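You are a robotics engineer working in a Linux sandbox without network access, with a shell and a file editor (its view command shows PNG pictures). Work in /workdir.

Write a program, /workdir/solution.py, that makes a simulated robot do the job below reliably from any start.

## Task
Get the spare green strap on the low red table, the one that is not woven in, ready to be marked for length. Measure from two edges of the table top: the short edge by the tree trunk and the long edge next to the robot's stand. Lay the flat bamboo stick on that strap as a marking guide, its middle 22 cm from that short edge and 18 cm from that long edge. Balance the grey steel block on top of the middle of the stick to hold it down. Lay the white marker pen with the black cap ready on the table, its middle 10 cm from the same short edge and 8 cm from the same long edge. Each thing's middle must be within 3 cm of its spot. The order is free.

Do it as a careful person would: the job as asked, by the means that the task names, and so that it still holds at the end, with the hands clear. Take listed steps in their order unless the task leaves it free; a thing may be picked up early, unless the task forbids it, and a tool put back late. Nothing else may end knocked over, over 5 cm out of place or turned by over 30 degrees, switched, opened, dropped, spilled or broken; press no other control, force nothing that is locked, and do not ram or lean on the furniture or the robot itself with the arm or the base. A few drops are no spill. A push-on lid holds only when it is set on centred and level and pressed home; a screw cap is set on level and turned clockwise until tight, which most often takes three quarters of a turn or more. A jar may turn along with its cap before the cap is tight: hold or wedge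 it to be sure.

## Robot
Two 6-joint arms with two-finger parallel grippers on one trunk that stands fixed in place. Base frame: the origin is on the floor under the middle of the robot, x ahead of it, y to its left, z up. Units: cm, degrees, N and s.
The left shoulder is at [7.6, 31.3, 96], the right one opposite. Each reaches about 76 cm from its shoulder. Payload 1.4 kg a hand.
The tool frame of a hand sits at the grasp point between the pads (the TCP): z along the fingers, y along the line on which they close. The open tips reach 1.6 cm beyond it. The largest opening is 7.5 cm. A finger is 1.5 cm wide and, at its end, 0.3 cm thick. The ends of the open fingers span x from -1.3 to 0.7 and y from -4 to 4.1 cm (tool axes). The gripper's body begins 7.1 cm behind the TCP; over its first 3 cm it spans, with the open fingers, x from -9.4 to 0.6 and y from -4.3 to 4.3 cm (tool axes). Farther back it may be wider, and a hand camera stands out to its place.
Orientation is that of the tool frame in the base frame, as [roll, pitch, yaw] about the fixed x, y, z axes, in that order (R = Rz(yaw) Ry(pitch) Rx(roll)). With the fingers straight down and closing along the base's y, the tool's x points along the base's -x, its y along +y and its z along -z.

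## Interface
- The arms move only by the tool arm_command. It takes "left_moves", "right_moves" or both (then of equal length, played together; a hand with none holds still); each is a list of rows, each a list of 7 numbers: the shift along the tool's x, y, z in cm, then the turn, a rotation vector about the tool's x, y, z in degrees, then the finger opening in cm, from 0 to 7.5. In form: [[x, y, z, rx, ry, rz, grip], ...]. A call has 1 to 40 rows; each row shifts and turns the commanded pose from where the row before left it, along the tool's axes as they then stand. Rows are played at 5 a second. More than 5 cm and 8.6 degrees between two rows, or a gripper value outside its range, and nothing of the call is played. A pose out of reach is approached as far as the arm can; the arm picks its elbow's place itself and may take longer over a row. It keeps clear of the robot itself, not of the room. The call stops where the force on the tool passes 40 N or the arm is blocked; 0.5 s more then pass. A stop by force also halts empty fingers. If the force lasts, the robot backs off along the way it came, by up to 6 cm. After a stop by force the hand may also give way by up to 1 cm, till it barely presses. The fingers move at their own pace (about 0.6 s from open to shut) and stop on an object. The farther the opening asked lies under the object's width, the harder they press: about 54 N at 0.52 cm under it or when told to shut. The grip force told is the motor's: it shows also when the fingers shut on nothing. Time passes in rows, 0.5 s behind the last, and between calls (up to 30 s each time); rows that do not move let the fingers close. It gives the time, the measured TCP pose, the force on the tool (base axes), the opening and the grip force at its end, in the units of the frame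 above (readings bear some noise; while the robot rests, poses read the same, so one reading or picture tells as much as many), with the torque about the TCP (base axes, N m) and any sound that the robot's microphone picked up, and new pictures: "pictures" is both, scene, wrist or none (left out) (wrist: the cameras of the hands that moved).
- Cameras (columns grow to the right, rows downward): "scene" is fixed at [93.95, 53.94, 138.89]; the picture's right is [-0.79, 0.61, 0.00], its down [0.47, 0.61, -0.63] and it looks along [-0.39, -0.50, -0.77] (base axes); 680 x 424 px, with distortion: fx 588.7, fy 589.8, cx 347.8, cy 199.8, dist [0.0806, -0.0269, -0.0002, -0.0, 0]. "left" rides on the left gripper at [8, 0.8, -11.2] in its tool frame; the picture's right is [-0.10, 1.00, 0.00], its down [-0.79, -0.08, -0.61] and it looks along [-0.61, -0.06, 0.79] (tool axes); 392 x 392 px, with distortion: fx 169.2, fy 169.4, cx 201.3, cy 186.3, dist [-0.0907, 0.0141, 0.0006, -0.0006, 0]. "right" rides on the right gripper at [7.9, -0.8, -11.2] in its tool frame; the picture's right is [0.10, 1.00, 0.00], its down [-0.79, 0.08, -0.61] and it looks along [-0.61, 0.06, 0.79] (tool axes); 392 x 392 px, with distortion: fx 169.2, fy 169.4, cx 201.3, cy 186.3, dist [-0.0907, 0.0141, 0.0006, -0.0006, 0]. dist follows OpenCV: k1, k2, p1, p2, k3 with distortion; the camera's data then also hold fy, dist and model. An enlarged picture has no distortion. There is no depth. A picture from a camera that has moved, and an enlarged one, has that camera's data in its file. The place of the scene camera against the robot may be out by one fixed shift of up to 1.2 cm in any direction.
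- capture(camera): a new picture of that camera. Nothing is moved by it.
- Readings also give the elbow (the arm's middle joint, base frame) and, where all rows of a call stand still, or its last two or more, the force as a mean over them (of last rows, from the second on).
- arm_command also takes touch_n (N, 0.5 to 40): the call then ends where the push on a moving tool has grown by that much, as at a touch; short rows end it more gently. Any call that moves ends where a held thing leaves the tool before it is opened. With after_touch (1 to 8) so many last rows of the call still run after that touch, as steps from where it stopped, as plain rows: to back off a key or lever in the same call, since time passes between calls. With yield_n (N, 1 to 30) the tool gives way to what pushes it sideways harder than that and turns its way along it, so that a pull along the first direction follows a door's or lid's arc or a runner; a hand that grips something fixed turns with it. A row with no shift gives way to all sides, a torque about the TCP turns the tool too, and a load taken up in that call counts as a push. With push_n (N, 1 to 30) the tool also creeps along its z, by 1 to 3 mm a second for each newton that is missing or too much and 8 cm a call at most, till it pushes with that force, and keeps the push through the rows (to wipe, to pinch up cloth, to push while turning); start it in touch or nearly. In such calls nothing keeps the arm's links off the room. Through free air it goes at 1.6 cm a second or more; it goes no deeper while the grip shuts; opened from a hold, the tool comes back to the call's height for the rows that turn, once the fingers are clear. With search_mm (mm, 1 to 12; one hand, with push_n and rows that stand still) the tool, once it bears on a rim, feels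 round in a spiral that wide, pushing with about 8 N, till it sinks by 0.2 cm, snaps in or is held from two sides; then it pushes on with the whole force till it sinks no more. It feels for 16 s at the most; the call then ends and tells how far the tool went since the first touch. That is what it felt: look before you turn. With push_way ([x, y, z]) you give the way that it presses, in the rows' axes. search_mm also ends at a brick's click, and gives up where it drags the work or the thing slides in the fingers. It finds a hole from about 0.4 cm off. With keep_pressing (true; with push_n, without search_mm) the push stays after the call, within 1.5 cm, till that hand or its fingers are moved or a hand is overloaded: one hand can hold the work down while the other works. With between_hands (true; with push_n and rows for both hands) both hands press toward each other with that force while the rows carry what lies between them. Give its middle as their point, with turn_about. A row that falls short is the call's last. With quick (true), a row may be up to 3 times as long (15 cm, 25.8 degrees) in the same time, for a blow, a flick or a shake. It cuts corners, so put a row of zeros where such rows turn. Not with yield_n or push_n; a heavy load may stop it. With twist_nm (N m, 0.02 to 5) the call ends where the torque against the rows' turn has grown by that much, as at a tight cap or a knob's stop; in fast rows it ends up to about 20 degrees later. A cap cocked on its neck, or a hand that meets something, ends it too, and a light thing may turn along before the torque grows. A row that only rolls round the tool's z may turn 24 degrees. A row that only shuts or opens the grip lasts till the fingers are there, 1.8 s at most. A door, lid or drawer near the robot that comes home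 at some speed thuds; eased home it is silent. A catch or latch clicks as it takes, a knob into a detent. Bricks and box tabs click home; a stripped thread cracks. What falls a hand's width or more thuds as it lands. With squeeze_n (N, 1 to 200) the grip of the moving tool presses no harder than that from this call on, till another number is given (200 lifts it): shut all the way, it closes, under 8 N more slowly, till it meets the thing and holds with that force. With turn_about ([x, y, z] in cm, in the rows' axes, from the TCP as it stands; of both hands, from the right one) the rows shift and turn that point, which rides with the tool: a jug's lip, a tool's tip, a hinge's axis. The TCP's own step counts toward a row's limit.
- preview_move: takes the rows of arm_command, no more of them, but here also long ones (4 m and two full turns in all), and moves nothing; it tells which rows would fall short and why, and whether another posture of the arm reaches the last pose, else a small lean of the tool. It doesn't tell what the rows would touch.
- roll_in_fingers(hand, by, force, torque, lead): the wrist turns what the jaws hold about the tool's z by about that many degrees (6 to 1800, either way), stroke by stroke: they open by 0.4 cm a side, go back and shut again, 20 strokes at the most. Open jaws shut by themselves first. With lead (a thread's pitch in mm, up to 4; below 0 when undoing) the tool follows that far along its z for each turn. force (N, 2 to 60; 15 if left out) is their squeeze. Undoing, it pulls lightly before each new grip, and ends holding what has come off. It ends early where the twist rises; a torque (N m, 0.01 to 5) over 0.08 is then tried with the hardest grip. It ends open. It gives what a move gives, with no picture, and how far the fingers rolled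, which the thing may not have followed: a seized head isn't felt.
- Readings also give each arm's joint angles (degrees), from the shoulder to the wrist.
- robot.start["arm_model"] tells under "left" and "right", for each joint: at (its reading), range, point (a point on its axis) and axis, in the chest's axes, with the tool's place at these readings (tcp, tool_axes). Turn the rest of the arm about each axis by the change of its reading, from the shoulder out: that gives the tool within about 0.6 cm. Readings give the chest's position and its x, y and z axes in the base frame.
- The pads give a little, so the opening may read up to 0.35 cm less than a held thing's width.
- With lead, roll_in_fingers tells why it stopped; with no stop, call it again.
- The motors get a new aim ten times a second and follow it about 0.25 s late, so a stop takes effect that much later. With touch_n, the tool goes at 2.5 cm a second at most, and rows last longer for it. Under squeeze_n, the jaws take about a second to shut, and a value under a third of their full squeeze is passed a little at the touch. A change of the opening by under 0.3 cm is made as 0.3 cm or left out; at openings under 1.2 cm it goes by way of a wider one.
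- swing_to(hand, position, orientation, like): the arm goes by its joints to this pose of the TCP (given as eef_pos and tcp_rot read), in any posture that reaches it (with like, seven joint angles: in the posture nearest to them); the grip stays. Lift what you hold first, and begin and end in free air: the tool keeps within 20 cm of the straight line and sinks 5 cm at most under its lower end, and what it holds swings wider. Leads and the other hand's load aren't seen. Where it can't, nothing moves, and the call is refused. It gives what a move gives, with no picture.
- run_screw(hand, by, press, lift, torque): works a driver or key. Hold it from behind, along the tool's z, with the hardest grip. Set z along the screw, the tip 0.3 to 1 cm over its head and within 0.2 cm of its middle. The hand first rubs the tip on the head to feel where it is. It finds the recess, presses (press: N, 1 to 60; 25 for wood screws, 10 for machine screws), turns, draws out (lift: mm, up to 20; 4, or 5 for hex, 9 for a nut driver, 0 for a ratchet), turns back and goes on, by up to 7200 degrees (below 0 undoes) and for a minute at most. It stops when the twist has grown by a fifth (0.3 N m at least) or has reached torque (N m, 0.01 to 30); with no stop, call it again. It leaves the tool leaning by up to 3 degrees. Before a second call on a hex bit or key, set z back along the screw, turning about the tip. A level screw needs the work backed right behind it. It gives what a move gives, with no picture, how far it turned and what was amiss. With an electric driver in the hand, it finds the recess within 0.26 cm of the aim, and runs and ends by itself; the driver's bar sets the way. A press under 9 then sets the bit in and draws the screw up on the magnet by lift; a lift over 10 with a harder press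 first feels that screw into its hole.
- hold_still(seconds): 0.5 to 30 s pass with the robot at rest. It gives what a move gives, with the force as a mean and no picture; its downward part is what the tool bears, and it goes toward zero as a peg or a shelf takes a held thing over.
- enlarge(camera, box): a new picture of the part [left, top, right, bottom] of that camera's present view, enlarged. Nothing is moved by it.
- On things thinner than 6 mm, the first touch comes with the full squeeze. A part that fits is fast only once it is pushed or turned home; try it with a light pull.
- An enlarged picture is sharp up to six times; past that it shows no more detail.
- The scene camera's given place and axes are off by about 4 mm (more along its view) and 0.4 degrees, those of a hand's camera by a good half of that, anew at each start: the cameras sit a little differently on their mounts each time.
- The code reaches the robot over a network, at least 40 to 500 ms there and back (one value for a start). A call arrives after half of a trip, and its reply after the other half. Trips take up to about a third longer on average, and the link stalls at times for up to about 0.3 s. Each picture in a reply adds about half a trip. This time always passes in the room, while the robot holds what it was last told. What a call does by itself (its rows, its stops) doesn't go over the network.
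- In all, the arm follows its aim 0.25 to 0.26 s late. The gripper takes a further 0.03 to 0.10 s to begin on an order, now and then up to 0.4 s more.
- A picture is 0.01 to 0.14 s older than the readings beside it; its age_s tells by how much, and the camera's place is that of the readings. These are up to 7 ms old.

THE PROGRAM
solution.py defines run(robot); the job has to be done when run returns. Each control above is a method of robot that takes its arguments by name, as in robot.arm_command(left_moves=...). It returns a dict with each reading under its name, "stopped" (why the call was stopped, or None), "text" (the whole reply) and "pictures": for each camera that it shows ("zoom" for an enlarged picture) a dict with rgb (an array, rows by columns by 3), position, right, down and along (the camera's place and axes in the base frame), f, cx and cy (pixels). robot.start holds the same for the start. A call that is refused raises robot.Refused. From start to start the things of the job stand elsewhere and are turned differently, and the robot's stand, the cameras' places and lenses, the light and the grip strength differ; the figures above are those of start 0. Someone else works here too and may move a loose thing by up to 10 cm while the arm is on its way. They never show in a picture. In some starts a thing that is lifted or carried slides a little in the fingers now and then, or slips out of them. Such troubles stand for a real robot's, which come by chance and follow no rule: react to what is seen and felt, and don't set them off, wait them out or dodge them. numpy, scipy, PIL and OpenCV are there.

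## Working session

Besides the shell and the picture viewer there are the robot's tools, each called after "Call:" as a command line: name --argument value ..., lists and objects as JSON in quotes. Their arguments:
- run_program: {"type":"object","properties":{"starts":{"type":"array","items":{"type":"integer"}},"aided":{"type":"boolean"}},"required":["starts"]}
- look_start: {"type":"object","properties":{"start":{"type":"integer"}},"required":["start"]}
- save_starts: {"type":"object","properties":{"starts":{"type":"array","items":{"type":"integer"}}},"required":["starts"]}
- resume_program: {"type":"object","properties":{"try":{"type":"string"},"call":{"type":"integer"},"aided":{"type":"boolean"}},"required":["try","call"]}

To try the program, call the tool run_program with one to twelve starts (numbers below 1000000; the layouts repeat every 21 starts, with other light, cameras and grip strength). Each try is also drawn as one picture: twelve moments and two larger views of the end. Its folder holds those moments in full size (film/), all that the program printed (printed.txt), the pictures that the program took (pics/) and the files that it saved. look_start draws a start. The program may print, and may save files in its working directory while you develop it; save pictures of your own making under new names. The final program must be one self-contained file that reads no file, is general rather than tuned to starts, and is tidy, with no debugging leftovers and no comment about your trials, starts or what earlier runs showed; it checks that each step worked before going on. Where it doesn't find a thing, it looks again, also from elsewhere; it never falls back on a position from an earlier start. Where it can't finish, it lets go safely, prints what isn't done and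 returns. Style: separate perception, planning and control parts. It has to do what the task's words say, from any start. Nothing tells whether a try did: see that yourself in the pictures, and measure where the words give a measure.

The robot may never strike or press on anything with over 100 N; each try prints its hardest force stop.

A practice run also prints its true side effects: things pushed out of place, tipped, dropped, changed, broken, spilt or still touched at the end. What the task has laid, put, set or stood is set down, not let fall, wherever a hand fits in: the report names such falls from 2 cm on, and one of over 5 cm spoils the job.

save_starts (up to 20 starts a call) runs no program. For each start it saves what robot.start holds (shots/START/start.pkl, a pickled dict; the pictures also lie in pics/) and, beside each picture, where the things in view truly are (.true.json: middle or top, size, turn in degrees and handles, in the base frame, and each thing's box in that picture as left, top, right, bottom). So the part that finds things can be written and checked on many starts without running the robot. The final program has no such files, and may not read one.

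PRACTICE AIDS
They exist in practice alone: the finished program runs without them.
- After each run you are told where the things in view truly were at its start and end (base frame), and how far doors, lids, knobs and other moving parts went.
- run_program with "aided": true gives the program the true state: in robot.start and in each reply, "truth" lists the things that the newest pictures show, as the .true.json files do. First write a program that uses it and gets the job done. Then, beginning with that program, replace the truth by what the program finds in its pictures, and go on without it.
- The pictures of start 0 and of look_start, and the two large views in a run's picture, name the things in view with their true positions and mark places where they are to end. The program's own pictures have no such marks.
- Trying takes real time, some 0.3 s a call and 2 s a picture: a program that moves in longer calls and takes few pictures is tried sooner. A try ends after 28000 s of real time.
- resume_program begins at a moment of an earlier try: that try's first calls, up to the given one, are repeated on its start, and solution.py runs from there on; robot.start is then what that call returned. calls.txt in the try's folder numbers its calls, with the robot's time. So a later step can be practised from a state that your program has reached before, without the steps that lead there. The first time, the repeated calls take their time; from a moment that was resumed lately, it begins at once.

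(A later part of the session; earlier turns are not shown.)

Call:
run_program --starts '[106,107,108,109,110,122]'

```text
start 106: the program ran to its end; ended at 320 s after 171 calls; force stops 0; side effects: none; picture: runs/017_start106/film.png
truly, at the start (base frame, cm): bamboo packing stick middle [65.9, 11.4, 52.3], turned 180.0 degrees; red table top top [55.0, -15.0, 52.0], turned 88.0 degrees; steel weight middle [50.0, 0.8, 53.3], turned 90.0 degrees; marker pen middle [37.0, -33.9, 52.9], turned 90.0 degrees; spare strap on the red table middle [49.5, -5.3, 52.1], its own corners [[36.2, -10.7, 52.0], [60.9, -2.4, 52.1], [73.4, 4.6, 52.3], [24.5, -11.7, 52.4]], 100% lying open; low table middle [55.0, -15.0, 26.0], turned 88.0 degrees; second long strap on the red table middle [58.7, -25.8, 52.1], its own corners [[34.4, -30.6, 52.0], [83.4, -24.1, 52.3], [78.7, -22.9, 52.1], [50.7, -25.5, 52.1]], 100% lying open; fourth long strap on the red table middle [61.1, -21.6, 52.1], its own corners [[37.5, -23.4, 52.1], [84.8, -21.4, 51.9], [84.8, -19.9, 51.9], [37.4, -21.9, 52.1]], 100% lying open; far cross strap on the red table middle [61.8, -28.8, 52.2], its own corners [[63.4, -41.5, 52.0], [62.4, -18.7, 52.2], [59.2, -2.0, 52.2], [60.7, -55.6, 52.7]], 100% lying open; first long strap on the red table middle [62.6, -27.0, 52.1], its own corners [[39.7, -30.3, 52.0], [85.7, -25.3, 51.5], [85.6, -23.8, 51.5], [39.5, -28.8, 52.0]], 100% lying open; third long strap on the red table middle [64.2, -23.4, 52.6], its own corners [[42.4, -25.6, 52.7], [86.2, -23.8, 52.8], [76.5, -22.0, 52.8], [49.3, -23.3, 52.7]], 100% lying open; middle cross strap on the red table middle [64.8, -25.7, 52.1], its own corners [[65.9, -45.3, 52.1], [64.8, -6.1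, 52.3], [63.4, -6.1, 52.3], [64.4, -45.3, 52.1]], 100% lying open; near cross strap on the red table middle [68.0, -22.9, 52.3], its own corners [[70.5, -41.7, 52.1], [67.1, -3.3, 52.2], [64.2, 3.2, 54.1], [69.1, -49.5, 52.9]], 100% lying open
truly, at the end (base frame, cm): bamboo packing stick middle [51.0, -5.2, 52.4], turned -160.0 degrees; red table top top [55.0, -15.0, 52.0], turned 88.0 degrees; steel weight middle [51.4, -5.0, 54.0], turned 19.0 degrees; marker pen middle [41.8, 6.8, 52.9], turned -122.0 degrees; spare strap on the red table middle [49.4, -5.3, 52.1], its own corners [[36.1, -10.8, 52.0], [60.8, -2.5, 52.0], [73.3, 4.6, 52.3], [24.3, -11.8, 52.4]], 100% lying open; second long strap on the red table middle [58.7, -25.8, 52.1], its own corners [[34.4, -30.6, 52.1], [83.4, -24.1, 52.3], [78.7, -22.9, 52.1], [50.7, -25.5, 52.1]], 100% lying open; far cross strap on the red table middle [61.8, -28.8, 52.2], its own corners [[63.4, -41.5, 52.0], [62.4, -18.7, 52.2], [59.1, -2.0, 52.1], [60.7, -55.6, 52.7]], 100% lying open; fourth long strap on the red table middle [61.1, -21.6, 52.1], its own corners [[37.5, -23.4, 52.1], [84.8, -21.4, 51.9], [84.8, -19.9, 51.9], [37.4, -21.9, 52.1]], 100% lying open; first long strap on the red table middle [62.6, -27.0, 52.1], its own corners [[39.7, -30.3, 52.0], [85.7, -25.3, 51.5], [85.6, -23.8, 51.5], [39.5, -28.8, 52.0]], 100% lying open; low table middle [55.0, -15.0, 26.0], turned 88.0 degrees; third long strap on the red table middle [64.2, -23.4, 52.6], its own corners [[42.4, -25.6, 52.7], [86.2, -23.8, 52.8], [76.5, -22.0, 52.8], [49.3, -23.3, 52.7]], 100% lying open; middle cross strap on the red table middle [64.8, -25.7, 52.1], its own corners [[65.9, -45.3, 52.1], [64.8, -6.1, 52.3], [63.4, -6.1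, 52.3], [64.4, -45.3, 52.1]], 100% lying open; near cross strap on the red table middle [68.0, -22.9, 52.3], its own corners [[70.5, -41.7, 52.1], [67.1, -3.3, 52.2], [64.2, 3.2, 54.1], [69.1, -49.5, 52.9]], 100% lying open
Done: the stick lies on the spare strap, the block is balanced on it and the pen lies ready.

start 107: the program ran to its end; ended at 245 s after 136 calls; force stops 0; side effects: none; picture: runs/017_start107/film.png
truly, at the start (base frame, cm): bamboo packing stick middle [53.2, 9.2, 52.3], turned -180.0 degrees; red table top top [55.0, -15.0, 52.0], turned 88.0 degrees; steel weight middle [39.6, 11.3, 53.2], turned 90.0 degrees; marker pen middle [42.4, -32.9, 53.0], turned 90.0 degrees; spare strap on the red table middle [49.5, -5.3, 52.1], its own corners [[36.2, -10.7, 52.0], [60.9, -2.4, 52.0], [73.4, 4.6, 52.3], [24.5, -11.7, 52.4]], 100% lying open; low table middle [55.0, -15.0, 26.0], turned 88.0 degrees; second long strap on the red table middle [58.7, -25.8, 52.1], its own corners [[34.4, -30.6, 52.2], [83.4, -24.1, 52.3], [78.7, -22.9, 52.1], [50.7, -25.5, 52.1]], 100% lying open; fourth long strap on the red table middle [61.1, -21.6, 52.1], its own corners [[37.5, -23.4, 52.1], [84.8, -21.4, 51.9], [84.8, -19.9, 51.9], [37.4, -21.9, 52.1]], 100% lying open; far cross strap on the red table middle [61.8, -28.8, 52.2], its own corners [[63.4, -41.5, 52.0], [62.4, -18.7, 52.2], [59.2, -2.0, 52.2], [60.7, -55.6, 52.7]], 100% lying open; first long strap on the red table middle [62.6, -27.0, 52.1], its own corners [[39.7, -30.3, 52.0], [85.7, -25.3, 51.5], [85.6, -23.8, 51.5], [39.5, -28.8, 52.0]], 100% lying open; third long strap on the red table middle [64.2, -23.4, 52.6], its own corners [[42.4, -25.6, 52.7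], [86.2, -23.8, 52.8], [76.5, -22.0, 52.8], [49.3, -23.3, 52.6]], 100% lying open; middle cross strap on the red table middle [64.8, -25.7, 52.1], its own corners [[65.9, -45.3, 52.1], [64.8, -6.1, 52.3], [63.4, -6.1, 52.3], [64.4, -45.3, 52.1]], 100% lying open; near cross strap on the red table middle [68.0, -22.9, 52.3], its own corners [[70.5, -41.7, 52.1], [67.1, -3.3, 52.2], [64.2, 3.2, 54.1], [69.1, -49.5, 52.9]], 100% lying open
truly, at the end (base frame, cm): bamboo packing stick middle [51.5, -5.1, 52.4], turned -161.0 degrees; red table top top [55.0, -15.0, 52.0], turned 88.0 degrees; steel weight middle [51.7, -5.0, 54.0], turned 19.0 degrees; marker pen middle [42.2, 7.1, 52.9], turned 59.0 degrees; spare strap on the red table middle [49.6, -5.2, 52.1], its own corners [[36.3, -10.6, 52.0], [61.1, -2.4, 52.0], [73.6, 4.6, 52.3], [24.6, -11.5, 52.4]], 100% lying open; second long strap on the red table middle [58.7, -25.8, 52.1], its own corners [[34.4, -30.6, 52.1], [83.4, -24.1, 52.3], [78.7, -22.9, 52.1], [50.7, -25.5, 52.1]], 100% lying open; far cross strap on the red table middle [61.8, -28.8, 52.2], its own corners [[63.4, -41.5, 52.0], [62.4, -18.7, 52.3], [59.4, -2.0, 52.1], [60.6, -55.6, 52.7]], 100% lying open; fourth long strap on the red table middle [61.1, -21.6, 52.1], its own corners [[37.5, -23.4, 52.1], [84.8, -21.4, 51.9], [84.8, -19.9, 51.9], [37.5, -21.9, 52.1]], 100% lying open; first long strap on the red table middle [62.6, -27.0, 52.1], its own corners [[39.7, -30.3, 52.0], [85.7, -25.3, 51.5], [85.6, -23.8, 51.5], [39.5, -28.8, 52.0]], 100% lying open; low table middle [55.0, -15.0, 26.0], turned 88.0 degrees; third long strap on the red table middle [64.2, -23.4, 52.6], its own corners [[42.4, -25.5, 52.7], [86.2, -23.8, 52.8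], [76.5, -22.0, 52.8], [49.3, -23.3, 52.7]], 100% lying open; middle cross strap on the red table middle [64.8, -25.7, 52.1], its own corners [[65.9, -45.3, 52.1], [64.8, -6.1, 52.3], [63.4, -6.1, 52.3], [64.4, -45.3, 52.1]], 100% lying open; near cross strap on the red table middle [68.0, -22.9, 52.3], its own corners [[70.5, -41.7, 52.1], [67.1, -3.3, 52.2], [64.2, 3.2, 54.1], [69.1, -49.5, 52.9]], 100% lying open
Done: the stick lies on the spare strap, the block is balanced on it and the pen lies ready.

start 108: the program ran to its end; ended at 256 s after 138 calls; force stops 0; side effects: none; picture: runs/017_start108/film.png
truly, at the start (base frame, cm): bamboo packing stick middle [49.3, 4.1, 52.3], turned -180.0 degrees; red table top top [60.0, -20.0, 52.0], turned 88.0 degrees; steel weight middle [45.9, -10.6, 53.3], turned 90.0 degrees; marker pen middle [40.5, -31.1, 52.9], turned 90.0 degrees; spare strap on the red table middle [54.5, -10.3, 52.1], its own corners [[41.2, -15.7, 52.1], [65.9, -7.4, 52.1], [78.4, -0.4, 52.3], [29.5, -16.7, 52.5]], 100% lying open; low table middle [60.0, -20.0, 26.0], turned 88.0 degrees; second long strap on the red table middle [63.7, -30.8, 52.1], its own corners [[39.4, -35.6, 52.0], [88.4, -29.1, 52.3], [83.7, -27.9, 52.1], [55.7, -30.5, 52.1]], 100% lying open; fourth long strap on the red table middle [66.1, -26.5, 52.1], its own corners [[42.5, -28.4, 52.1], [89.8, -26.3, 51.9], [89.8, -24.8, 51.9], [42.5, -26.9, 52.1]], 100% lying open; far cross strap on the red table middle [66.8, -33.8, 52.2], its own corners [[68.4, -46.5, 52.0], [67.4, -23.7, 52.2], [64.2, -7.0, 52.2], [65.7, -60.5, 52.7]], 100% lying open; first long strap on the red table middle [67.6, -31.9, 52.1], its own corners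 [[44.7, -35.3, 52.0], [90.7, -30.3, 51.5], [90.6, -28.8, 51.5], [44.6, -33.8, 52.0]], 100% lying open; third long strap on the red table middle [69.2, -28.3, 52.6], its own corners [[47.4, -30.6, 52.7], [91.2, -28.8, 52.8], [81.5, -27.0, 52.8], [54.3, -28.3, 52.7]], 100% lying open; middle cross strap on the red table middle [69.8, -30.7, 52.1], its own corners [[70.9, -50.3, 52.1], [69.9, -11.0, 52.3], [68.4, -11.1, 52.3], [69.4, -50.3, 52.1]], 100% lying open
truly, at the end (base frame, cm): bamboo packing stick middle [56.3, -10.3, 52.4], turned -161.0 degrees; red table top top [60.0, -20.0, 52.0], turned 88.0 degrees; steel weight middle [56.7, -10.2, 54.0], turned 19.0 degrees; marker pen middle [47.3, 2.0, 52.8], turned 59.0 degrees; spare strap on the red table middle [54.7, -10.2, 52.1], its own corners [[41.4, -15.6, 52.0], [66.1, -7.4, 52.0], [78.6, -0.4, 52.3], [29.6, -16.6, 52.4]], 100% lying open; second long strap on the red table middle [63.7, -30.8, 52.1], its own corners [[39.4, -35.6, 52.1], [88.4, -29.1, 52.3], [83.7, -27.9, 52.1], [55.7, -30.5, 52.1]], 100% lying open; fourth long strap on the red table middle [66.1, -26.5, 52.1], its own corners [[42.5, -28.4, 52.1], [89.8, -26.3, 51.9], [89.8, -24.8, 51.9], [42.5, -26.9, 52.1]], 100% lying open; far cross strap on the red table middle [66.9, -33.8, 52.2], its own corners [[68.4, -46.5, 52.0], [67.4, -23.7, 52.2], [64.4, -7.0, 52.1], [65.7, -60.5, 52.7]], 100% lying open; first long strap on the red table middle [67.6, -31.9, 52.1], its own corners [[44.7, -35.3, 52.0], [90.7, -30.3, 51.5], [90.6, -28.8, 51.5], [44.6, -33.8, 52.0]], 100% lying open; low table middle [60.0, -20.0, 26.0], turned 88.0 degrees; third long strap on the red table middle [69.2, -28.3, 52.6], its own corners [[47.4, -30.6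, 52.7], [91.2, -28.8, 52.8], [81.5, -27.0, 52.8], [54.3, -28.3, 52.7]], 100% lying open; middle cross strap on the red table middle [69.8, -30.7, 52.1], its own corners [[70.9, -50.3, 52.1], [69.9, -11.0, 52.3], [68.4, -11.1, 52.3], [69.4, -50.3, 52.1]], 100% lying open; near cross strap on the red table middle [73.0, -27.9, 52.3], its own corners [[75.5, -46.6, 52.1], [72.1, -8.3, 52.2], [69.3, -1.8, 54.1], [74.1, -54.4, 52.9]], 100% lying open
Done: the stick lies on the spare strap, the block is balanced on it and the pen lies ready.

start 109: the program ran to its end; ended at 278 s after 141 calls; force stops 0; side effects: none; picture: runs/017_start109/film.png
truly, at the start (base frame, cm): bamboo packing stick middle [52.9, 12.8, 52.3], turned 180.0 degrees; red table top top [60.0, -15.0, 52.0], turned 88.0 degrees; steel weight middle [42.0, 0.4, 53.2], turned 90.0 degrees; marker pen middle [45.2, -38.7, 52.9], turned 90.0 degrees; second long strap on the red table middle [63.7, -25.8, 52.1], its own corners [[39.4, -30.6, 52.1], [88.4, -24.1, 52.3], [83.7, -22.9, 52.1], [55.7, -25.5, 52.1]], 100% lying open; fourth long strap on the red table middle [66.1, -21.6, 52.1], its own corners [[42.5, -23.4, 52.1], [89.8, -21.4, 51.9], [89.8, -19.9, 51.9], [42.4, -21.9, 52.1]], 100% lying open; far cross strap on the red table middle [66.8, -28.8, 52.2], its own corners [[68.4, -41.5, 52.0], [67.4, -18.7, 52.2], [64.2, -2.0, 52.2], [65.7, -55.6, 52.7]], 100% lying open; first long strap on the red table middle [67.6, -27.0, 52.1], its own corners [[44.7, -30.3, 52.0], [90.7, -25.3, 51.5], [90.6, -23.8, 51.5], [44.5, -28.8, 52.0]], 100% lying open; spare strap on the red table middle [54.5, -5.3, 52.1], its own corners [[41.2, -10.7, 52.0], [65.9, -2.4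, 52.0], [78.4, 4.6, 52.3], [29.5, -11.7, 52.4]], 100% lying open; low table middle [60.0, -15.0, 26.0], turned 88.0 degrees; third long strap on the red table middle [69.2, -23.4, 52.6], its own corners [[47.4, -25.6, 52.7], [91.2, -23.8, 52.8], [81.5, -22.0, 52.8], [54.3, -23.3, 52.7]], 100% lying open; middle cross strap on the red table middle [69.8, -25.7, 52.1], its own corners [[70.9, -45.3, 52.1], [69.8, -6.1, 52.3], [68.4, -6.1, 52.3], [69.4, -45.3, 52.1]], 100% lying open; near cross strap on the red table middle [73.0, -22.9, 52.3], its own corners [[75.5, -41.7, 52.1], [72.1, -3.3, 52.2], [69.2, 3.2, 54.1], [74.1, -49.5, 52.9]], 100% lying open
truly, at the end (base frame, cm): bamboo packing stick middle [55.6, -5.4, 52.4], turned 17.0 degrees; red table top top [60.0, -15.0, 52.0], turned 88.0 degrees; steel weight middle [56.4, -5.2, 54.0], turned 17.0 degrees; marker pen middle [46.9, 6.9, 52.9], turned -121.0 degrees; spare strap on the red table middle [54.5, -5.3, 52.1], its own corners [[41.2, -10.7, 52.0], [65.9, -2.5, 52.0], [78.4, 4.6, 52.3], [29.4, -11.7, 52.4]], 100% lying open; second long strap on the red table middle [63.7, -25.8, 52.1], its own corners [[39.4, -30.6, 52.1], [88.4, -24.1, 52.3], [83.7, -22.9, 52.1], [55.7, -25.5, 52.1]], 100% lying open; far cross strap on the red table middle [66.8, -28.8, 52.2], its own corners [[68.4, -41.5, 52.0], [67.4, -18.7, 52.2], [64.2, -2.0, 52.2], [65.7, -55.6, 52.7]], 100% lying open; fourth long strap on the red table middle [66.1, -21.6, 52.1], its own corners [[42.5, -23.4, 52.1], [89.8, -21.4, 51.9], [89.8, -19.9, 51.9], [42.5, -21.9, 52.1]], 100% lying open; first long strap on the red table middle [67.6, -27.0, 52.1], its own corners [[44.7, -30.3, 52.0], [90.7, -25.3, 51.5], [90.6, -23.8,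 51.5], [44.5, -28.8, 52.0]], 100% lying open; low table middle [60.0, -15.0, 26.0], turned 88.0 degrees; third long strap on the red table middle [69.2, -23.4, 52.6], its own corners [[47.4, -25.6, 52.7], [91.2, -23.8, 52.8], [81.5, -22.0, 52.8], [54.3, -23.3, 52.6]], 100% lying open; middle cross strap on the red table middle [69.8, -25.7, 52.1], its own corners [[70.9, -45.3, 52.1], [69.9, -6.0, 52.3], [68.4, -6.1, 52.3], [69.4, -45.3, 52.1]], 100% lying open; near cross strap on the red table middle [73.0, -22.9, 52.3], its own corners [[75.5, -41.7, 52.1], [72.1, -3.3, 52.2], [69.2, 3.2, 54.1], [74.1, -49.5, 52.9]], 100% lying open
Done: the stick lies on the spare strap, the block is balanced on it and the pen lies ready.

start 110: the program ran to its end; ended at 269 s after 147 calls; force stops 0; side effects: none; picture: runs/017_start110/film.png
truly, at the start (base frame, cm): bamboo packing stick middle [65.5, 13.8, 52.3], turned 180.0 degrees; red table top top [55.0, -10.0, 52.0], turned 88.0 degrees; steel weight middle [44.7, 1.1, 53.3], turned 90.0 degrees; marker pen middle [52.6, -32.4, 52.9], turned 90.0 degrees; second long strap on the red table middle [58.7, -20.8, 52.1], its own corners [[34.4, -25.6, 52.1], [83.4, -19.1, 52.3], [78.7, -17.9, 52.1], [50.7, -20.5, 52.1]], 100% lying open; fourth long strap on the red table middle [61.1, -16.6, 52.1], its own corners [[37.5, -18.4, 52.1], [84.8, -16.4, 51.9], [84.8, -14.9, 51.9], [37.4, -16.9, 52.1]], 100% lying open; far cross strap on the red table middle [61.8, -23.8, 52.2], its own corners [[63.4, -36.5, 52.0], [62.4, -13.7, 52.2], [59.2, 3.0, 52.2], [60.7, -50.6, 52.7]], 100% lying open; first long strap on the red table middle [62.6, -22.0, 52.1], its own corners [[39.7, -25.3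, 52.0], [85.7, -20.3, 51.5], [85.6, -18.8, 51.5], [39.5, -23.8, 52.0]], 100% lying open; low table middle [55.0, -10.0, 26.0], turned 88.0 degrees; third long strap on the red table middle [64.2, -18.4, 52.6], its own corners [[42.4, -20.6, 52.7], [86.2, -18.8, 52.8], [76.5, -17.0, 52.8], [49.3, -18.3, 52.7]], 100% lying open; middle cross strap on the red table middle [64.8, -20.7, 52.1], its own corners [[65.9, -40.3, 52.1], [64.8, -1.1, 52.3], [63.4, -1.1, 52.3], [64.4, -40.3, 52.1]], 100% lying open; spare strap on the red table middle [49.5, -0.3, 52.1], its own corners [[36.2, -5.7, 52.0], [60.9, 2.6, 52.1], [73.4, 9.6, 52.3], [24.5, -6.7, 52.4]], 100% lying open; near cross strap on the red table middle [68.0, -17.9, 52.3], its own corners [[70.5, -36.7, 52.1], [67.1, 1.7, 52.2], [64.2, 8.2, 54.1], [69.1, -44.5, 52.9]], 100% lying open
truly, at the end (base frame, cm): bamboo packing stick middle [51.0, -0.5, 52.4], turned -161.0 degrees; red table top top [55.0, -10.0, 52.0], turned 88.0 degrees; steel weight middle [51.3, -0.1, 54.0], turned 20.0 degrees; marker pen middle [41.8, 12.3, 52.9], turned -121.0 degrees; spare strap on the red table middle [49.6, -0.2, 52.1], its own corners [[36.3, -5.6, 52.0], [61.0, 2.6, 52.0], [73.6, 9.6, 52.3], [24.5, -6.5, 52.4]], 100% lying open; second long strap on the red table middle [58.7, -20.8, 52.1], its own corners [[34.4, -25.6, 52.1], [83.4, -19.1, 52.3], [78.7, -17.9, 52.1], [50.7, -20.5, 52.1]], 100% lying open; far cross strap on the red table middle [61.8, -23.8, 52.2], its own corners [[63.4, -36.5, 52.0], [62.4, -13.7, 52.2], [59.3, 3.0, 52.1], [60.7, -50.6, 52.7]], 100% lying open; fourth long strap on the red table middle [61.1, -16.6, 52.1], its own corners [[37.5, -18.4, 52.1], [84.8, -16.4, 51.9], [84.8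, -14.9, 51.9], [37.4, -16.9, 52.1]], 100% lying open; first long strap on the red table middle [62.6, -22.0, 52.1], its own corners [[39.7, -25.3, 52.0], [85.7, -20.3, 51.5], [85.6, -18.8, 51.5], [39.5, -23.8, 52.0]], 100% lying open; low table middle [55.0, -10.0, 26.0], turned 88.0 degrees; third long strap on the red table middle [64.2, -18.4, 52.6], its own corners [[42.4, -20.6, 52.7], [86.2, -18.8, 52.8], [76.5, -17.0, 52.8], [49.3, -18.3, 52.7]], 100% lying open; middle cross strap on the red table middle [64.8, -20.7, 52.1], its own corners [[65.9, -40.3, 52.1], [64.8, -1.1, 52.3], [63.4, -1.1, 52.3], [64.4, -40.3, 52.1]], 100% lying open; near cross strap on the red table middle [68.0, -17.9, 52.3], its own corners [[70.5, -36.7, 52.1], [67.1, 1.7, 52.2], [64.2, 8.2, 54.1], [69.1, -44.5, 52.9]], 100% lying open
Done: the stick lies on the spare strap, the block is balanced on it and the pen lies ready.

start 122: the program ran to its end; ended at 283 s after 149 calls; force stops 0; side effects: none; picture: runs/017_start122/film.png
truly, at the start (base frame, cm): bamboo packing stick middle [65.0, 15.9, 52.3], turned 180.0 degrees; red table top top [50.0, -10.0, 52.0], turned 88.0 degrees; steel weight middle [35.5, 1.7, 53.3], turned 90.0 degrees; marker pen middle [32.9, -27.1, 53.0], turned 90.0 degrees; spare strap on the red table middle [44.5, -0.3, 52.1], its own corners [[31.2, -5.7, 52.1], [55.9, 2.6, 52.1], [68.4, 9.6, 52.3], [19.5, -6.7, 52.5]], 100% lying open; low table middle [50.0, -10.0, 26.0], turned 88.0 degrees; second long strap on the red table middle [53.7, -20.8, 52.1], its own corners [[29.4, -25.6, 52.0], [78.4, -19.1, 52.3], [73.7, -17.9, 52.1], [45.7, -20.5, 52.1]], 100% lying open; fourth long strap on the red table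 middle [56.1, -16.6, 52.1], its own corners [[32.5, -18.4, 52.1], [79.8, -16.4, 51.9], [79.8, -14.9, 51.9], [32.4, -16.9, 52.1]], 100% lying open; third long strap on the red table middle [59.2, -18.4, 52.6], its own corners [[37.4, -20.6, 52.7], [81.2, -18.8, 52.8], [71.5, -17.0, 52.8], [44.3, -18.3, 52.7]], 100% lying open; first long strap on the red table middle [57.6, -22.0, 52.1], its own corners [[34.7, -25.3, 52.0], [80.7, -20.3, 51.5], [80.6, -18.8, 51.5], [34.5, -23.8, 52.0]], 100% lying open; far cross strap on the red table middle [56.8, -23.8, 52.2], its own corners [[58.4, -36.5, 52.0], [57.4, -13.7, 52.2], [54.2, 3.0, 52.2], [55.7, -50.6, 52.7]], 100% lying open; middle cross strap on the red table middle [59.8, -20.7, 52.1], its own corners [[60.9, -40.3, 52.1], [59.8, -1.1, 52.3], [58.4, -1.1, 52.3], [59.4, -40.3, 52.1]], 100% lying open; near cross strap on the red table middle [63.0, -17.9, 52.3], its own corners [[65.5, -36.7, 52.1], [62.1, 1.7, 52.2], [59.2, 8.2, 54.1], [64.1, -44.5, 52.9]], 100% lying open
truly, at the end (base frame, cm): bamboo packing stick middle [45.3, -0.7, 52.4], turned -161.0 degrees; red table top top [50.0, -10.0, 52.0], turned 88.0 degrees; steel weight middle [46.0, -0.4, 54.0], turned 18.0 degrees; marker pen middle [36.7, 11.9, 52.9], turned 58.0 degrees; spare strap on the red table middle [44.5, -0.3, 52.1], its own corners [[31.2, -5.7, 52.0], [55.9, 2.6, 52.0], [68.5, 9.6, 52.3], [19.5, -6.6, 52.4]], 100% lying open; second long strap on the red table middle [53.7, -20.8, 52.1], its own corners [[29.4, -25.6, 52.1], [78.4, -19.1, 52.3], [73.7, -17.9, 52.1], [45.7, -20.5, 52.1]], 100% lying open; far cross strap on the red table middle [56.8, -23.8, 52.2], its own corners [[58.4, -36.5, 52.0], [57.4, -13.7, 52.2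], [54.2, 3.0, 52.2], [55.7, -50.6, 52.7]], 100% lying open; fourth long strap on the red table middle [56.1, -16.6, 52.1], its own corners [[32.5, -18.4, 52.1], [79.8, -16.4, 51.9], [79.8, -14.9, 51.9], [32.4, -16.9, 52.1]], 100% lying open; first long strap on the red table middle [57.6, -22.0, 52.1], its own corners [[34.7, -25.3, 52.0], [80.7, -20.3, 51.5], [80.6, -18.8, 51.5], [34.5, -23.8, 52.0]], 100% lying open; third long strap on the red table middle [59.2, -18.4, 52.6], its own corners [[37.4, -20.6, 52.7], [81.2, -18.8, 52.8], [71.5, -17.0, 52.8], [44.3, -18.3, 52.7]], 100% lying open; low table middle [50.0, -10.0, 26.0], turned 88.0 degrees; middle cross strap on the red table middle [59.8, -20.7, 52.1], its own corners [[60.9, -40.3, 52.1], [59.8, -1.1, 52.3], [58.4, -1.1, 52.3], [59.4, -40.3, 52.1]], 100% lying open; near cross strap on the red table middle [63.0, -17.9, 52.3], its own corners [[65.5, -36.7, 52.1], [62.1, 1.7, 52.2], [59.2, 8.2, 54.1], [64.1, -44.5, 52.9]], 100% lying open
Done: the stick lies on the spare strap, the block is balanced on it and the pen lies ready.
```

Call:
run_program --starts '[111,112,113,114,115]'

```text
start 111: the program ran to its end; ended at 267 s after 147 calls; force stops 0; side effects: none; picture: runs/018_start111/film.png
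truly, at the start (base frame, cm): bamboo packing stick middle [56.6, 4.8, 52.3], turned -180.0 degrees; red table top top [55.0, -20.0, 52.0], turned 88.0 degrees; steel weight middle [37.6, -1.2, 53.2], turned 90.0 degrees; marker pen middle [35.4, -41.7, 52.9], turned 90.0 degrees; spare strap on the red table middle [49.5, -10.3, 52.1], its own corners [[36.2, -15.7, 52.0], [60.9, -7.4, 52.0], [73.4, -0.4, 52.3], [24.5, -16.7, 52.4]], 100% lying open; low table middle [55.0, -20.0, 26.0], turned 88.0 degrees; second long strap on the red table middle [58.7, -30.8, 52.1], its own corners [[34.4, -35.6, 52.0], [83.4, -29.1, 52.3], [78.7, -27.9, 52.1], [50.7, -30.5, 52.1]], 100% lying open; fourth long strap on the red table middle [61.1, -26.6, 52.1], its own corners [[37.5, -28.4, 52.1], [84.8, -26.4, 51.9], [84.8, -24.9, 51.9], [37.4, -26.9, 52.1]], 100% lying open; first long strap on the red table middle [62.6, -32.0, 52.1], its own corners [[39.7, -35.3, 52.0], [85.7, -30.3, 51.5], [85.6, -28.8, 51.5], [39.5, -33.8, 52.0]], 100% lying open; far cross strap on the red table middle [61.8, -33.8, 52.2], its own corners [[63.4, -46.5, 52.0], [62.4, -23.7, 52.2], [59.2, -7.0, 52.2], [60.7, -60.6, 52.7]], 100% lying open; third long strap on the red table middle [64.2, -28.4, 52.6], its own corners [[42.4, -30.6, 52.7], [86.2, -28.8, 52.8], [76.5, -27.0, 52.8], [49.3, -28.3, 52.7]], 100% lying open; middle cross strap on the red table middle [64.8, -30.7, 52.1], its own corners [[65.9, -50.3, 52.1], [64.8, -11.1, 52.3], [63.4, -11.1, 52.3], [64.4, -50.3, 52.1]], 100% lying open; near cross strap on the red table middle [68.0, -27.9, 52.3], its own corners [[70.5, -46.7, 52.1], [67.1, -8.3, 52.2], [64.2, -1.8, 54.1], [69.1, -54.5, 52.9]], 100% lying open
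truly, at the end (base frame, cm): bamboo packing stick middle [51.5, -10.1, 52.4], turned 17.0 degrees; red table top top [55.0, -20.0, 52.0], turned 88.0 degrees; steel weight middle [51.8, -9.9, 54.0], turned 16.0 degrees; marker pen middle [42.3, 2.7, 52.9], turned -122.0 degrees; spare strap on the red table middle [49.4, -10.3, 52.1], its own corners [[36.2, -15.8, 52.0], [60.9, -7.4, 52.0], [73.4, -0.4, 52.3], [24.4, -16.7, 52.4]], 100% lying open; second long strap on the red table middle [58.7, -30.8, 52.1], its own corners [[34.4, -35.6, 52.1], [83.4, -29.1, 52.3], [78.7, -27.9, 52.1], [50.7, -30.5, 52.1]], 100% lying open; far cross strap on the red table middle [61.8, -33.8, 52.2], its own corners [[63.4, -46.5, 52.0], [62.4, -23.7, 52.2], [59.2, -7.0, 52.1], [60.7, -60.6, 52.7]], 100% lying open; fourth long strap on the red table middle [61.1, -26.6, 52.1], its own corners [[37.5, -28.4, 52.1], [84.8, -26.4, 51.9], [84.8, -24.9, 51.9], [37.4, -26.9, 52.1]], 100% lying open; first long strap on the red table middle [62.6, -32.0, 52.1], its own corners [[39.7, -35.3, 52.0], [85.7, -30.3, 51.5], [85.6, -28.8, 51.5], [39.5, -33.8, 52.0]], 100% lying open; third long strap on the red table middle [64.2, -28.4, 52.6], its own corners [[42.4, -30.6, 52.7], [86.2, -28.8, 52.8], [76.5, -27.0, 52.8], [49.3, -28.3, 52.7]], 100% lying open; low table middle [55.0, -20.0, 26.0], turned 88.0 degrees; middle cross strap on the red table middle [64.8, -30.7, 52.1], its own corners [[65.9, -50.3, 52.1], [64.8, -11.1, 52.3], [63.4, -11.1, 52.3], [64.4, -50.3, 52.1]], 100% lying open; near cross strap on the red table middle [68.0, -27.9, 52.3], its own corners [[70.5, -46.7, 52.1], [67.1, -8.3, 52.2], [64.2, -1.8, 54.1], [69.1, -54.5, 52.9]], 100% lying open
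Done: the stick lies on the spare strap, the block is balanced on it and the pen lies ready.

start 112: the program ran to its end; ended at 244 s after 142 calls; force stops 0; side effects: none; picture: runs/018_start112/film.png
truly, at the start (base frame, cm): bamboo packing stick middle [46.6, 12.0, 52.3], turned 180.0 degrees; red table top top [50.0, -10.0, 52.0], turned 88.0 degrees; steel weight middle [33.9, -2.2, 53.3], turned 90.0 degrees; marker pen middle [44.4, -34.4, 52.9], turned 90.0 degrees; spare strap on the red table middle [44.5, -0.3, 52.1], its own corners [[31.2, -5.7, 52.0], [55.9, 2.6, 52.0], [68.4, 9.6, 52.3], [19.5, -6.7, 52.5]], 100% lying open; second long strap on the red table middle [53.7, -20.8, 52.1], its own corners [[29.4, -25.6, 52.1], [78.4, -19.1, 52.3], [73.7, -17.9, 52.1], [45.7, -20.5, 52.1]], 100% lying open; low table middle [50.0, -10.0, 26.0], turned 88.0 degrees; fourth long strap on the red table middle [56.1, -16.6, 52.1], its own corners [[32.5, -18.4, 52.1], [79.8, -16.4, 51.9], [79.8, -14.9, 51.9], [32.4, -16.9, 52.1]], 100% lying open; far cross strap on the red table middle [56.8, -23.8, 52.2], its own corners [[58.4, -36.5, 52.0], [57.4, -13.7, 52.2], [54.2, 3.0, 52.2], [55.7, -50.6, 52.7]], 100% lying open; first long strap on the red table middle [57.6, -22.0, 52.1], its own corners [[34.7, -25.3, 52.0], [80.7, -20.3, 51.5], [80.6, -18.8, 51.5], [34.5, -23.8, 52.0]], 100% lying open; third long strap on the red table middle [59.2, -18.4, 52.6], its own corners [[37.4, -20.6, 52.7], [81.2, -18.8, 52.8], [71.5, -17.0, 52.8], [44.3, -18.3, 52.7]], 100% lying open; middle cross strap on the red table middle [59.8, -20.7, 52.1], its own corners [[60.9, -40.3, 52.1], [59.8, -1.1, 52.3], [58.4, -1.1, 52.3], [59.4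, -40.3, 52.1]], 100% lying open; near cross strap on the red table middle [63.0, -17.9, 52.3], its own corners [[65.5, -36.7, 52.1], [62.1, 1.7, 52.2], [59.2, 8.2, 54.1], [64.1, -44.5, 52.9]], 100% lying open
truly, at the end (base frame, cm): bamboo packing stick middle [46.9, -0.1, 52.4], turned -162.0 degrees; red table top top [50.0, -10.0, 52.0], turned 88.0 degrees; steel weight middle [47.3, 0.0, 54.0], turned 19.0 degrees; marker pen middle [36.8, 12.5, 52.9], turned -121.0 degrees; spare strap on the red table middle [44.6, -0.2, 52.1], its own corners [[31.3, -5.6, 52.0], [56.1, 2.6, 52.0], [68.6, 9.5, 52.3], [19.6, -6.4, 52.4]], 100% lying open; second long strap on the red table middle [53.7, -20.8, 52.1], its own corners [[29.4, -25.6, 52.1], [78.4, -19.1, 52.3], [73.7, -17.9, 52.1], [45.7, -20.5, 52.1]], 100% lying open; far cross strap on the red table middle [56.8, -23.8, 52.2], its own corners [[58.4, -36.5, 52.0], [57.4, -13.7, 52.2], [54.4, 3.0, 52.1], [55.6, -50.6, 52.7]], 100% lying open; fourth long strap on the red table middle [56.1, -16.6, 52.1], its own corners [[32.5, -18.4, 52.1], [79.8, -16.4, 51.9], [79.8, -14.9, 51.9], [32.5, -16.9, 52.1]], 100% lying open; first long strap on the red table middle [57.6, -22.0, 52.1], its own corners [[34.7, -25.2, 52.0], [80.7, -20.3, 51.5], [80.6, -18.8, 51.5], [34.5, -23.7, 52.0]], 100% lying open; third long strap on the red table middle [59.2, -18.4, 52.6], its own corners [[37.4, -20.5, 52.7], [81.2, -18.8, 52.8], [71.5, -17.0, 52.8], [44.3, -18.3, 52.7]], 100% lying open; low table middle [50.0, -10.0, 26.0], turned 88.0 degrees; middle cross strap on the red table middle [59.8, -20.7, 52.1], its own corners [[60.9, -40.3, 52.1], [59.8, -1.1, 52.3], [58.4, -1.1, 52.3], [59.4, -40.3, 52.1]], 100% lying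 open; near cross strap on the red table middle [63.0, -17.9, 52.3], its own corners [[65.5, -36.7, 52.1], [62.1, 1.7, 52.2], [59.2, 8.2, 54.1], [64.1, -44.5, 52.9]], 100% lying open
Done: the stick lies on the spare strap, the block is balanced on it and the pen lies ready.

start 113: the program ran to its end; ended at 238 s after 113 calls; force stops 0; side effects: none; picture: runs/018_start113/film.png
truly, at the start (base frame, cm): bamboo packing stick middle [65.0, 16.1, 52.3], turned -180.0 degrees; red table top top [55.0, -5.0, 52.0], turned 88.0 degrees; steel weight middle [38.4, 15.7, 53.2], turned 90.0 degrees; marker pen middle [55.1, -26.3, 52.9], turned 90.0 degrees; spare strap on the red table middle [49.5, 4.7, 52.1], its own corners [[36.2, -0.7, 52.0], [60.9, 7.6, 52.0], [73.4, 14.6, 52.3], [24.5, -1.7, 52.4]], 100% lying open; second long strap on the red table middle [58.7, -15.8, 52.1], its own corners [[34.4, -20.6, 52.1], [83.4, -14.1, 52.3], [78.7, -12.9, 52.1], [50.7, -15.5, 52.1]], 100% lying open; low table middle [55.0, -5.0, 26.0], turned 88.0 degrees; fourth long strap on the red table middle [61.1, -11.6, 52.1], its own corners [[37.5, -13.4, 52.1], [84.8, -11.4, 51.9], [84.8, -9.9, 51.9], [37.4, -11.9, 52.1]], 100% lying open; far cross strap on the red table middle [61.8, -18.8, 52.2], its own corners [[63.4, -31.5, 52.0], [62.4, -8.7, 52.2], [59.2, 8.0, 52.2], [60.7, -45.6, 52.7]], 100% lying open; first long strap on the red table middle [62.6, -17.0, 52.1], its own corners [[39.7, -20.3, 52.0], [85.7, -15.3, 51.5], [85.6, -13.8, 51.5], [39.5, -18.8, 52.0]], 100% lying open; third long strap on the red table middle [64.2, -13.4, 52.6], its own corners [[42.4, -15.6, 52.7], [86.2, -13.8, 52.8], [76.5, -12.0, 52.8], [49.3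, -13.3, 52.7]], 100% lying open; middle cross strap on the red table middle [64.8, -15.7, 52.1], its own corners [[65.9, -35.3, 52.1], [64.8, 3.9, 52.3], [63.4, 3.9, 52.3], [64.4, -35.3, 52.1]], 100% lying open; near cross strap on the red table middle [68.0, -12.9, 52.3], its own corners [[70.5, -31.7, 52.1], [67.1, 6.7, 52.2], [64.2, 13.2, 54.1], [69.1, -39.5, 52.9]], 100% lying open
truly, at the end (base frame, cm): bamboo packing stick middle [51.3, 4.3, 52.4], turned -161.0 degrees; red table top top [55.0, -5.0, 52.0], turned 88.0 degrees; steel weight middle [50.9, 4.1, 54.0], turned -161.0 degrees; marker pen middle [41.3, 16.3, 52.9], turned 59.0 degrees; spare strap on the red table middle [49.6, 4.6, 52.1], its own corners [[36.4, -0.9, 52.0], [61.0, 7.6, 52.0], [73.5, 14.7, 52.3], [24.6, -2.0, 52.4]], 100% lying open; second long strap on the red table middle [58.7, -15.8, 52.1], its own corners [[34.4, -20.6, 52.1], [83.4, -14.1, 52.3], [78.7, -12.9, 52.1], [50.7, -15.5, 52.1]], 100% lying open; far cross strap on the red table middle [61.8, -18.8, 52.2], its own corners [[63.4, -31.5, 52.0], [62.4, -8.7, 52.2], [59.2, 8.0, 52.1], [60.7, -45.6, 52.7]], 100% lying open; fourth long strap on the red table middle [61.1, -11.6, 52.1], its own corners [[37.5, -13.4, 52.1], [84.8, -11.4, 51.9], [84.8, -9.9, 51.9], [37.4, -11.9, 52.1]], 100% lying open; first long strap on the red table middle [62.6, -17.0, 52.1], its own corners [[39.7, -20.3, 52.0], [85.7, -15.3, 51.5], [85.6, -13.8, 51.5], [39.5, -18.8, 52.0]], 100% lying open; low table middle [55.0, -5.0, 26.0], turned 88.0 degrees; third long strap on the red table middle [64.2, -13.4, 52.6], its own corners [[42.4, -15.6, 52.7], [86.2, -13.8, 52.8], [76.5, -12.0, 52.8], [49.3, -13.3, 52.6]], 100% lying open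; middle cross strap on the red table middle [64.8, -15.7, 52.1], its own corners [[65.9, -35.3, 52.1], [64.8, 3.9, 52.3], [63.4, 3.9, 52.3], [64.4, -35.3, 52.1]], 100% lying open; near cross strap on the red table middle [68.0, -12.9, 52.3], its own corners [[70.5, -31.7, 52.1], [67.1, 6.7, 52.2], [64.2, 13.2, 54.1], [69.1, -39.5, 52.9]], 100% lying open
Done: the stick lies on the spare strap, the block is balanced on it and the pen lies ready.

start 114: the program ran to its end; ended at 277 s after 144 calls; force stops 0; side effects: none; picture: runs/018_start114/film.png
truly, at the start (base frame, cm): bamboo packing stick middle [41.5, 15.2, 52.3], turned 180.0 degrees; red table top top [50.0, -10.0, 52.0], turned 88.0 degrees; steel weight middle [36.7, 3.8, 53.3], turned 90.0 degrees; marker pen middle [34.5, -32.6, 52.9], turned 90.0 degrees; second long strap on the red table middle [53.7, -20.8, 52.1], its own corners [[29.4, -25.6, 52.1], [78.4, -19.1, 52.3], [73.7, -17.9, 52.1], [45.7, -20.5, 52.1]], 100% lying open; fourth long strap on the red table middle [56.1, -16.6, 52.1], its own corners [[32.5, -18.4, 52.1], [79.8, -16.4, 51.9], [79.8, -14.9, 51.9], [32.4, -16.9, 52.1]], 100% lying open; spare strap on the red table middle [44.5, -0.3, 52.1], its own corners [[31.2, -5.7, 52.0], [55.9, 2.6, 52.1], [68.4, 9.6, 52.3], [19.5, -6.7, 52.4]], 100% lying open; low table middle [50.0, -10.0, 26.0], turned 88.0 degrees; first long strap on the red table middle [57.6, -22.0, 52.1], its own corners [[34.7, -25.3, 52.0], [80.7, -20.3, 51.5], [80.6, -18.8, 51.5], [34.5, -23.8, 52.0]], 100% lying open; far cross strap on the red table middle [56.8, -23.8, 52.2], its own corners [[58.4, -36.5, 52.0], [57.4, -13.7, 52.2], [54.2, 3.0, 52.2], [55.7,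 -50.6, 52.7]], 100% lying open; third long strap on the red table middle [59.2, -18.4, 52.6], its own corners [[37.4, -20.6, 52.7], [81.2, -18.8, 52.8], [71.5, -17.0, 52.8], [44.3, -18.3, 52.7]], 100% lying open; middle cross strap on the red table middle [59.8, -20.7, 52.1], its own corners [[60.9, -40.3, 52.1], [59.8, -1.1, 52.3], [58.4, -1.1, 52.3], [59.4, -40.3, 52.1]], 100% lying open; near cross strap on the red table middle [63.0, -17.9, 52.3], its own corners [[65.5, -36.7, 52.1], [62.1, 1.7, 52.2], [59.2, 8.2, 54.1], [64.1, -44.5, 52.9]], 100% lying open
truly, at the end (base frame, cm): bamboo packing stick middle [46.5, -0.4, 52.4], turned -162.0 degrees; red table top top [50.0, -10.0, 52.0], turned 88.0 degrees; steel weight middle [46.6, -0.1, 54.0], turned 19.0 degrees; marker pen middle [36.8, 12.1, 52.9], turned -122.0 degrees; spare strap on the red table middle [44.7, -0.2, 52.1], its own corners [[31.4, -5.6, 52.0], [56.1, 2.6, 52.0], [68.7, 9.5, 52.3], [19.6, -6.5, 52.4]], 100% lying open; second long strap on the red table middle [53.7, -20.8, 52.1], its own corners [[29.4, -25.6, 52.1], [78.4, -19.1, 52.3], [73.7, -17.9, 52.1], [45.7, -20.5, 52.1]], 100% lying open; far cross strap on the red table middle [56.8, -23.8, 52.2], its own corners [[58.4, -36.5, 52.0], [57.4, -13.7, 52.2], [54.4, 3.0, 52.1], [55.6, -50.6, 52.7]], 100% lying open; fourth long strap on the red table middle [56.1, -16.6, 52.1], its own corners [[32.5, -18.4, 52.1], [79.8, -16.4, 51.9], [79.8, -14.9, 51.9], [32.5, -16.9, 52.1]], 100% lying open; first long strap on the red table middle [57.6, -22.0, 52.1], its own corners [[34.7, -25.3, 52.0], [80.7, -20.3, 51.5], [80.6, -18.8, 51.5], [34.5, -23.8, 52.0]], 100% lying open; third long strap on the red table middle [59.2, -18.4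, 52.6], its own corners [[37.4, -20.6, 52.7], [81.2, -18.8, 52.8], [71.5, -17.0, 52.8], [44.3, -18.3, 52.7]], 100% lying open; low table middle [50.0, -10.0, 26.0], turned 88.0 degrees; middle cross strap on the red table middle [59.8, -20.7, 52.1], its own corners [[60.9, -40.3, 52.1], [59.8, -1.1, 52.3], [58.4, -1.1, 52.3], [59.4, -40.3, 52.1]], 100% lying open; near cross strap on the red table middle [63.0, -17.9, 52.3], its own corners [[65.5, -36.7, 52.1], [62.1, 1.7, 52.2], [59.2, 8.2, 54.1], [64.1, -44.5, 52.9]], 100% lying open
Done: the stick lies on the spare strap, the block is balanced on it and the pen lies ready.

start 115: the program ran to its end; ended at 365 s after 170 calls; force stops 0; side effects: none; picture: runs/018_start115/film.png
truly, at the start (base frame, cm): bamboo packing stick middle [59.8, 3.6, 52.3], turned -180.0 degrees; red table top top [55.0, -20.0, 52.0], turned 88.0 degrees; steel weight middle [43.4, -7.9, 53.3], turned 90.0 degrees; marker pen middle [35.6, -38.1, 52.9], turned 90.0 degrees; spare strap on the red table middle [49.5, -10.3, 52.1], its own corners [[36.2, -15.7, 52.0], [60.9, -7.4, 52.1], [73.4, -0.4, 52.3], [24.5, -16.7, 52.4]], 100% lying open; low table middle [55.0, -20.0, 26.0], turned 88.0 degrees; second long strap on the red table middle [58.7, -30.8, 52.1], its own corners [[34.4, -35.6, 52.0], [83.4, -29.1, 52.3], [78.7, -27.9, 52.1], [50.7, -30.5, 52.1]], 100% lying open; fourth long strap on the red table middle [61.1, -26.6, 52.1], its own corners [[37.5, -28.4, 52.1], [84.8, -26.4, 51.9], [84.8, -24.9, 51.9], [37.4, -26.9, 52.1]], 100% lying open; far cross strap on the red table middle [61.8, -33.8, 52.2], its own corners [[63.4, -46.5, 52.0], [62.4, -23.7, 52.2], [59.2, -7.0, 52.2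], [60.7, -60.6, 52.7]], 100% lying open; first long strap on the red table middle [62.6, -32.0, 52.1], its own corners [[39.7, -35.3, 52.0], [85.7, -30.3, 51.5], [85.6, -28.8, 51.5], [39.5, -33.8, 52.0]], 100% lying open; third long strap on the red table middle [64.2, -28.4, 52.6], its own corners [[42.4, -30.6, 52.7], [86.2, -28.8, 52.8], [76.5, -27.0, 52.8], [49.3, -28.3, 52.7]], 100% lying open; middle cross strap on the red table middle [64.8, -30.7, 52.1], its own corners [[65.9, -50.3, 52.1], [64.8, -11.1, 52.3], [63.4, -11.1, 52.3], [64.4, -50.3, 52.1]], 100% lying open; near cross strap on the red table middle [68.0, -27.9, 52.3], its own corners [[70.5, -46.7, 52.1], [67.1, -8.3, 52.2], [64.2, -1.8, 54.1], [69.1, -54.5, 52.9]], 100% lying open
truly, at the end (base frame, cm): bamboo packing stick middle [51.8, -10.3, 52.4], turned -161.0 degrees; red table top top [55.0, -20.0, 52.0], turned 88.0 degrees; steel weight middle [52.0, -10.1, 54.0], turned 20.0 degrees; marker pen middle [41.6, 1.9, 52.9], turned 59.0 degrees; spare strap on the red table middle [49.5, -10.3, 52.1], its own corners [[36.3, -15.7, 52.0], [61.0, -7.4, 52.0], [73.5, -0.4, 52.3], [24.5, -16.6, 52.4]], 100% lying open; second long strap on the red table middle [58.7, -30.8, 52.1], its own corners [[34.4, -35.6, 52.1], [83.4, -29.1, 52.3], [78.7, -27.9, 52.1], [50.7, -30.5, 52.1]], 100% lying open; far cross strap on the red table middle [61.8, -33.8, 52.2], its own corners [[63.4, -46.5, 52.0], [62.4, -23.7, 52.2], [59.3, -7.0, 52.1], [60.7, -60.6, 52.7]], 100% lying open; fourth long strap on the red table middle [61.1, -26.6, 52.1], its own corners [[37.5, -28.4, 52.1], [84.8, -26.4, 51.9], [84.8, -24.9, 51.9], [37.4, -26.9, 52.1]], 100% lying open; first long strap on the red table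 middle [62.6, -32.0, 52.1], its own corners [[39.7, -35.3, 52.0], [85.7, -30.3, 51.5], [85.6, -28.8, 51.5], [39.5, -33.8, 52.0]], 100% lying open; low table middle [55.0, -20.0, 26.0], turned 88.0 degrees; third long strap on the red table middle [64.2, -28.4, 52.6], its own corners [[42.4, -30.6, 52.7], [86.2, -28.8, 52.8], [76.5, -27.0, 52.8], [49.3, -28.3, 52.6]], 100% lying open; middle cross strap on the red table middle [64.8, -30.7, 52.1], its own corners [[65.9, -50.3, 52.1], [64.9, -11.1, 52.3], [63.4, -11.1, 52.3], [64.4, -50.3, 52.1]], 100% lying open; near cross strap on the red table middle [68.0, -27.9, 52.3], its own corners [[70.5, -46.7, 52.1], [67.1, -8.3, 52.2], [64.3, -1.8, 54.1], [69.1, -54.5, 52.9]], 100% lying open
Done: the stick lies on the spare strap, the block is balanced on it and the pen lies ready.
```

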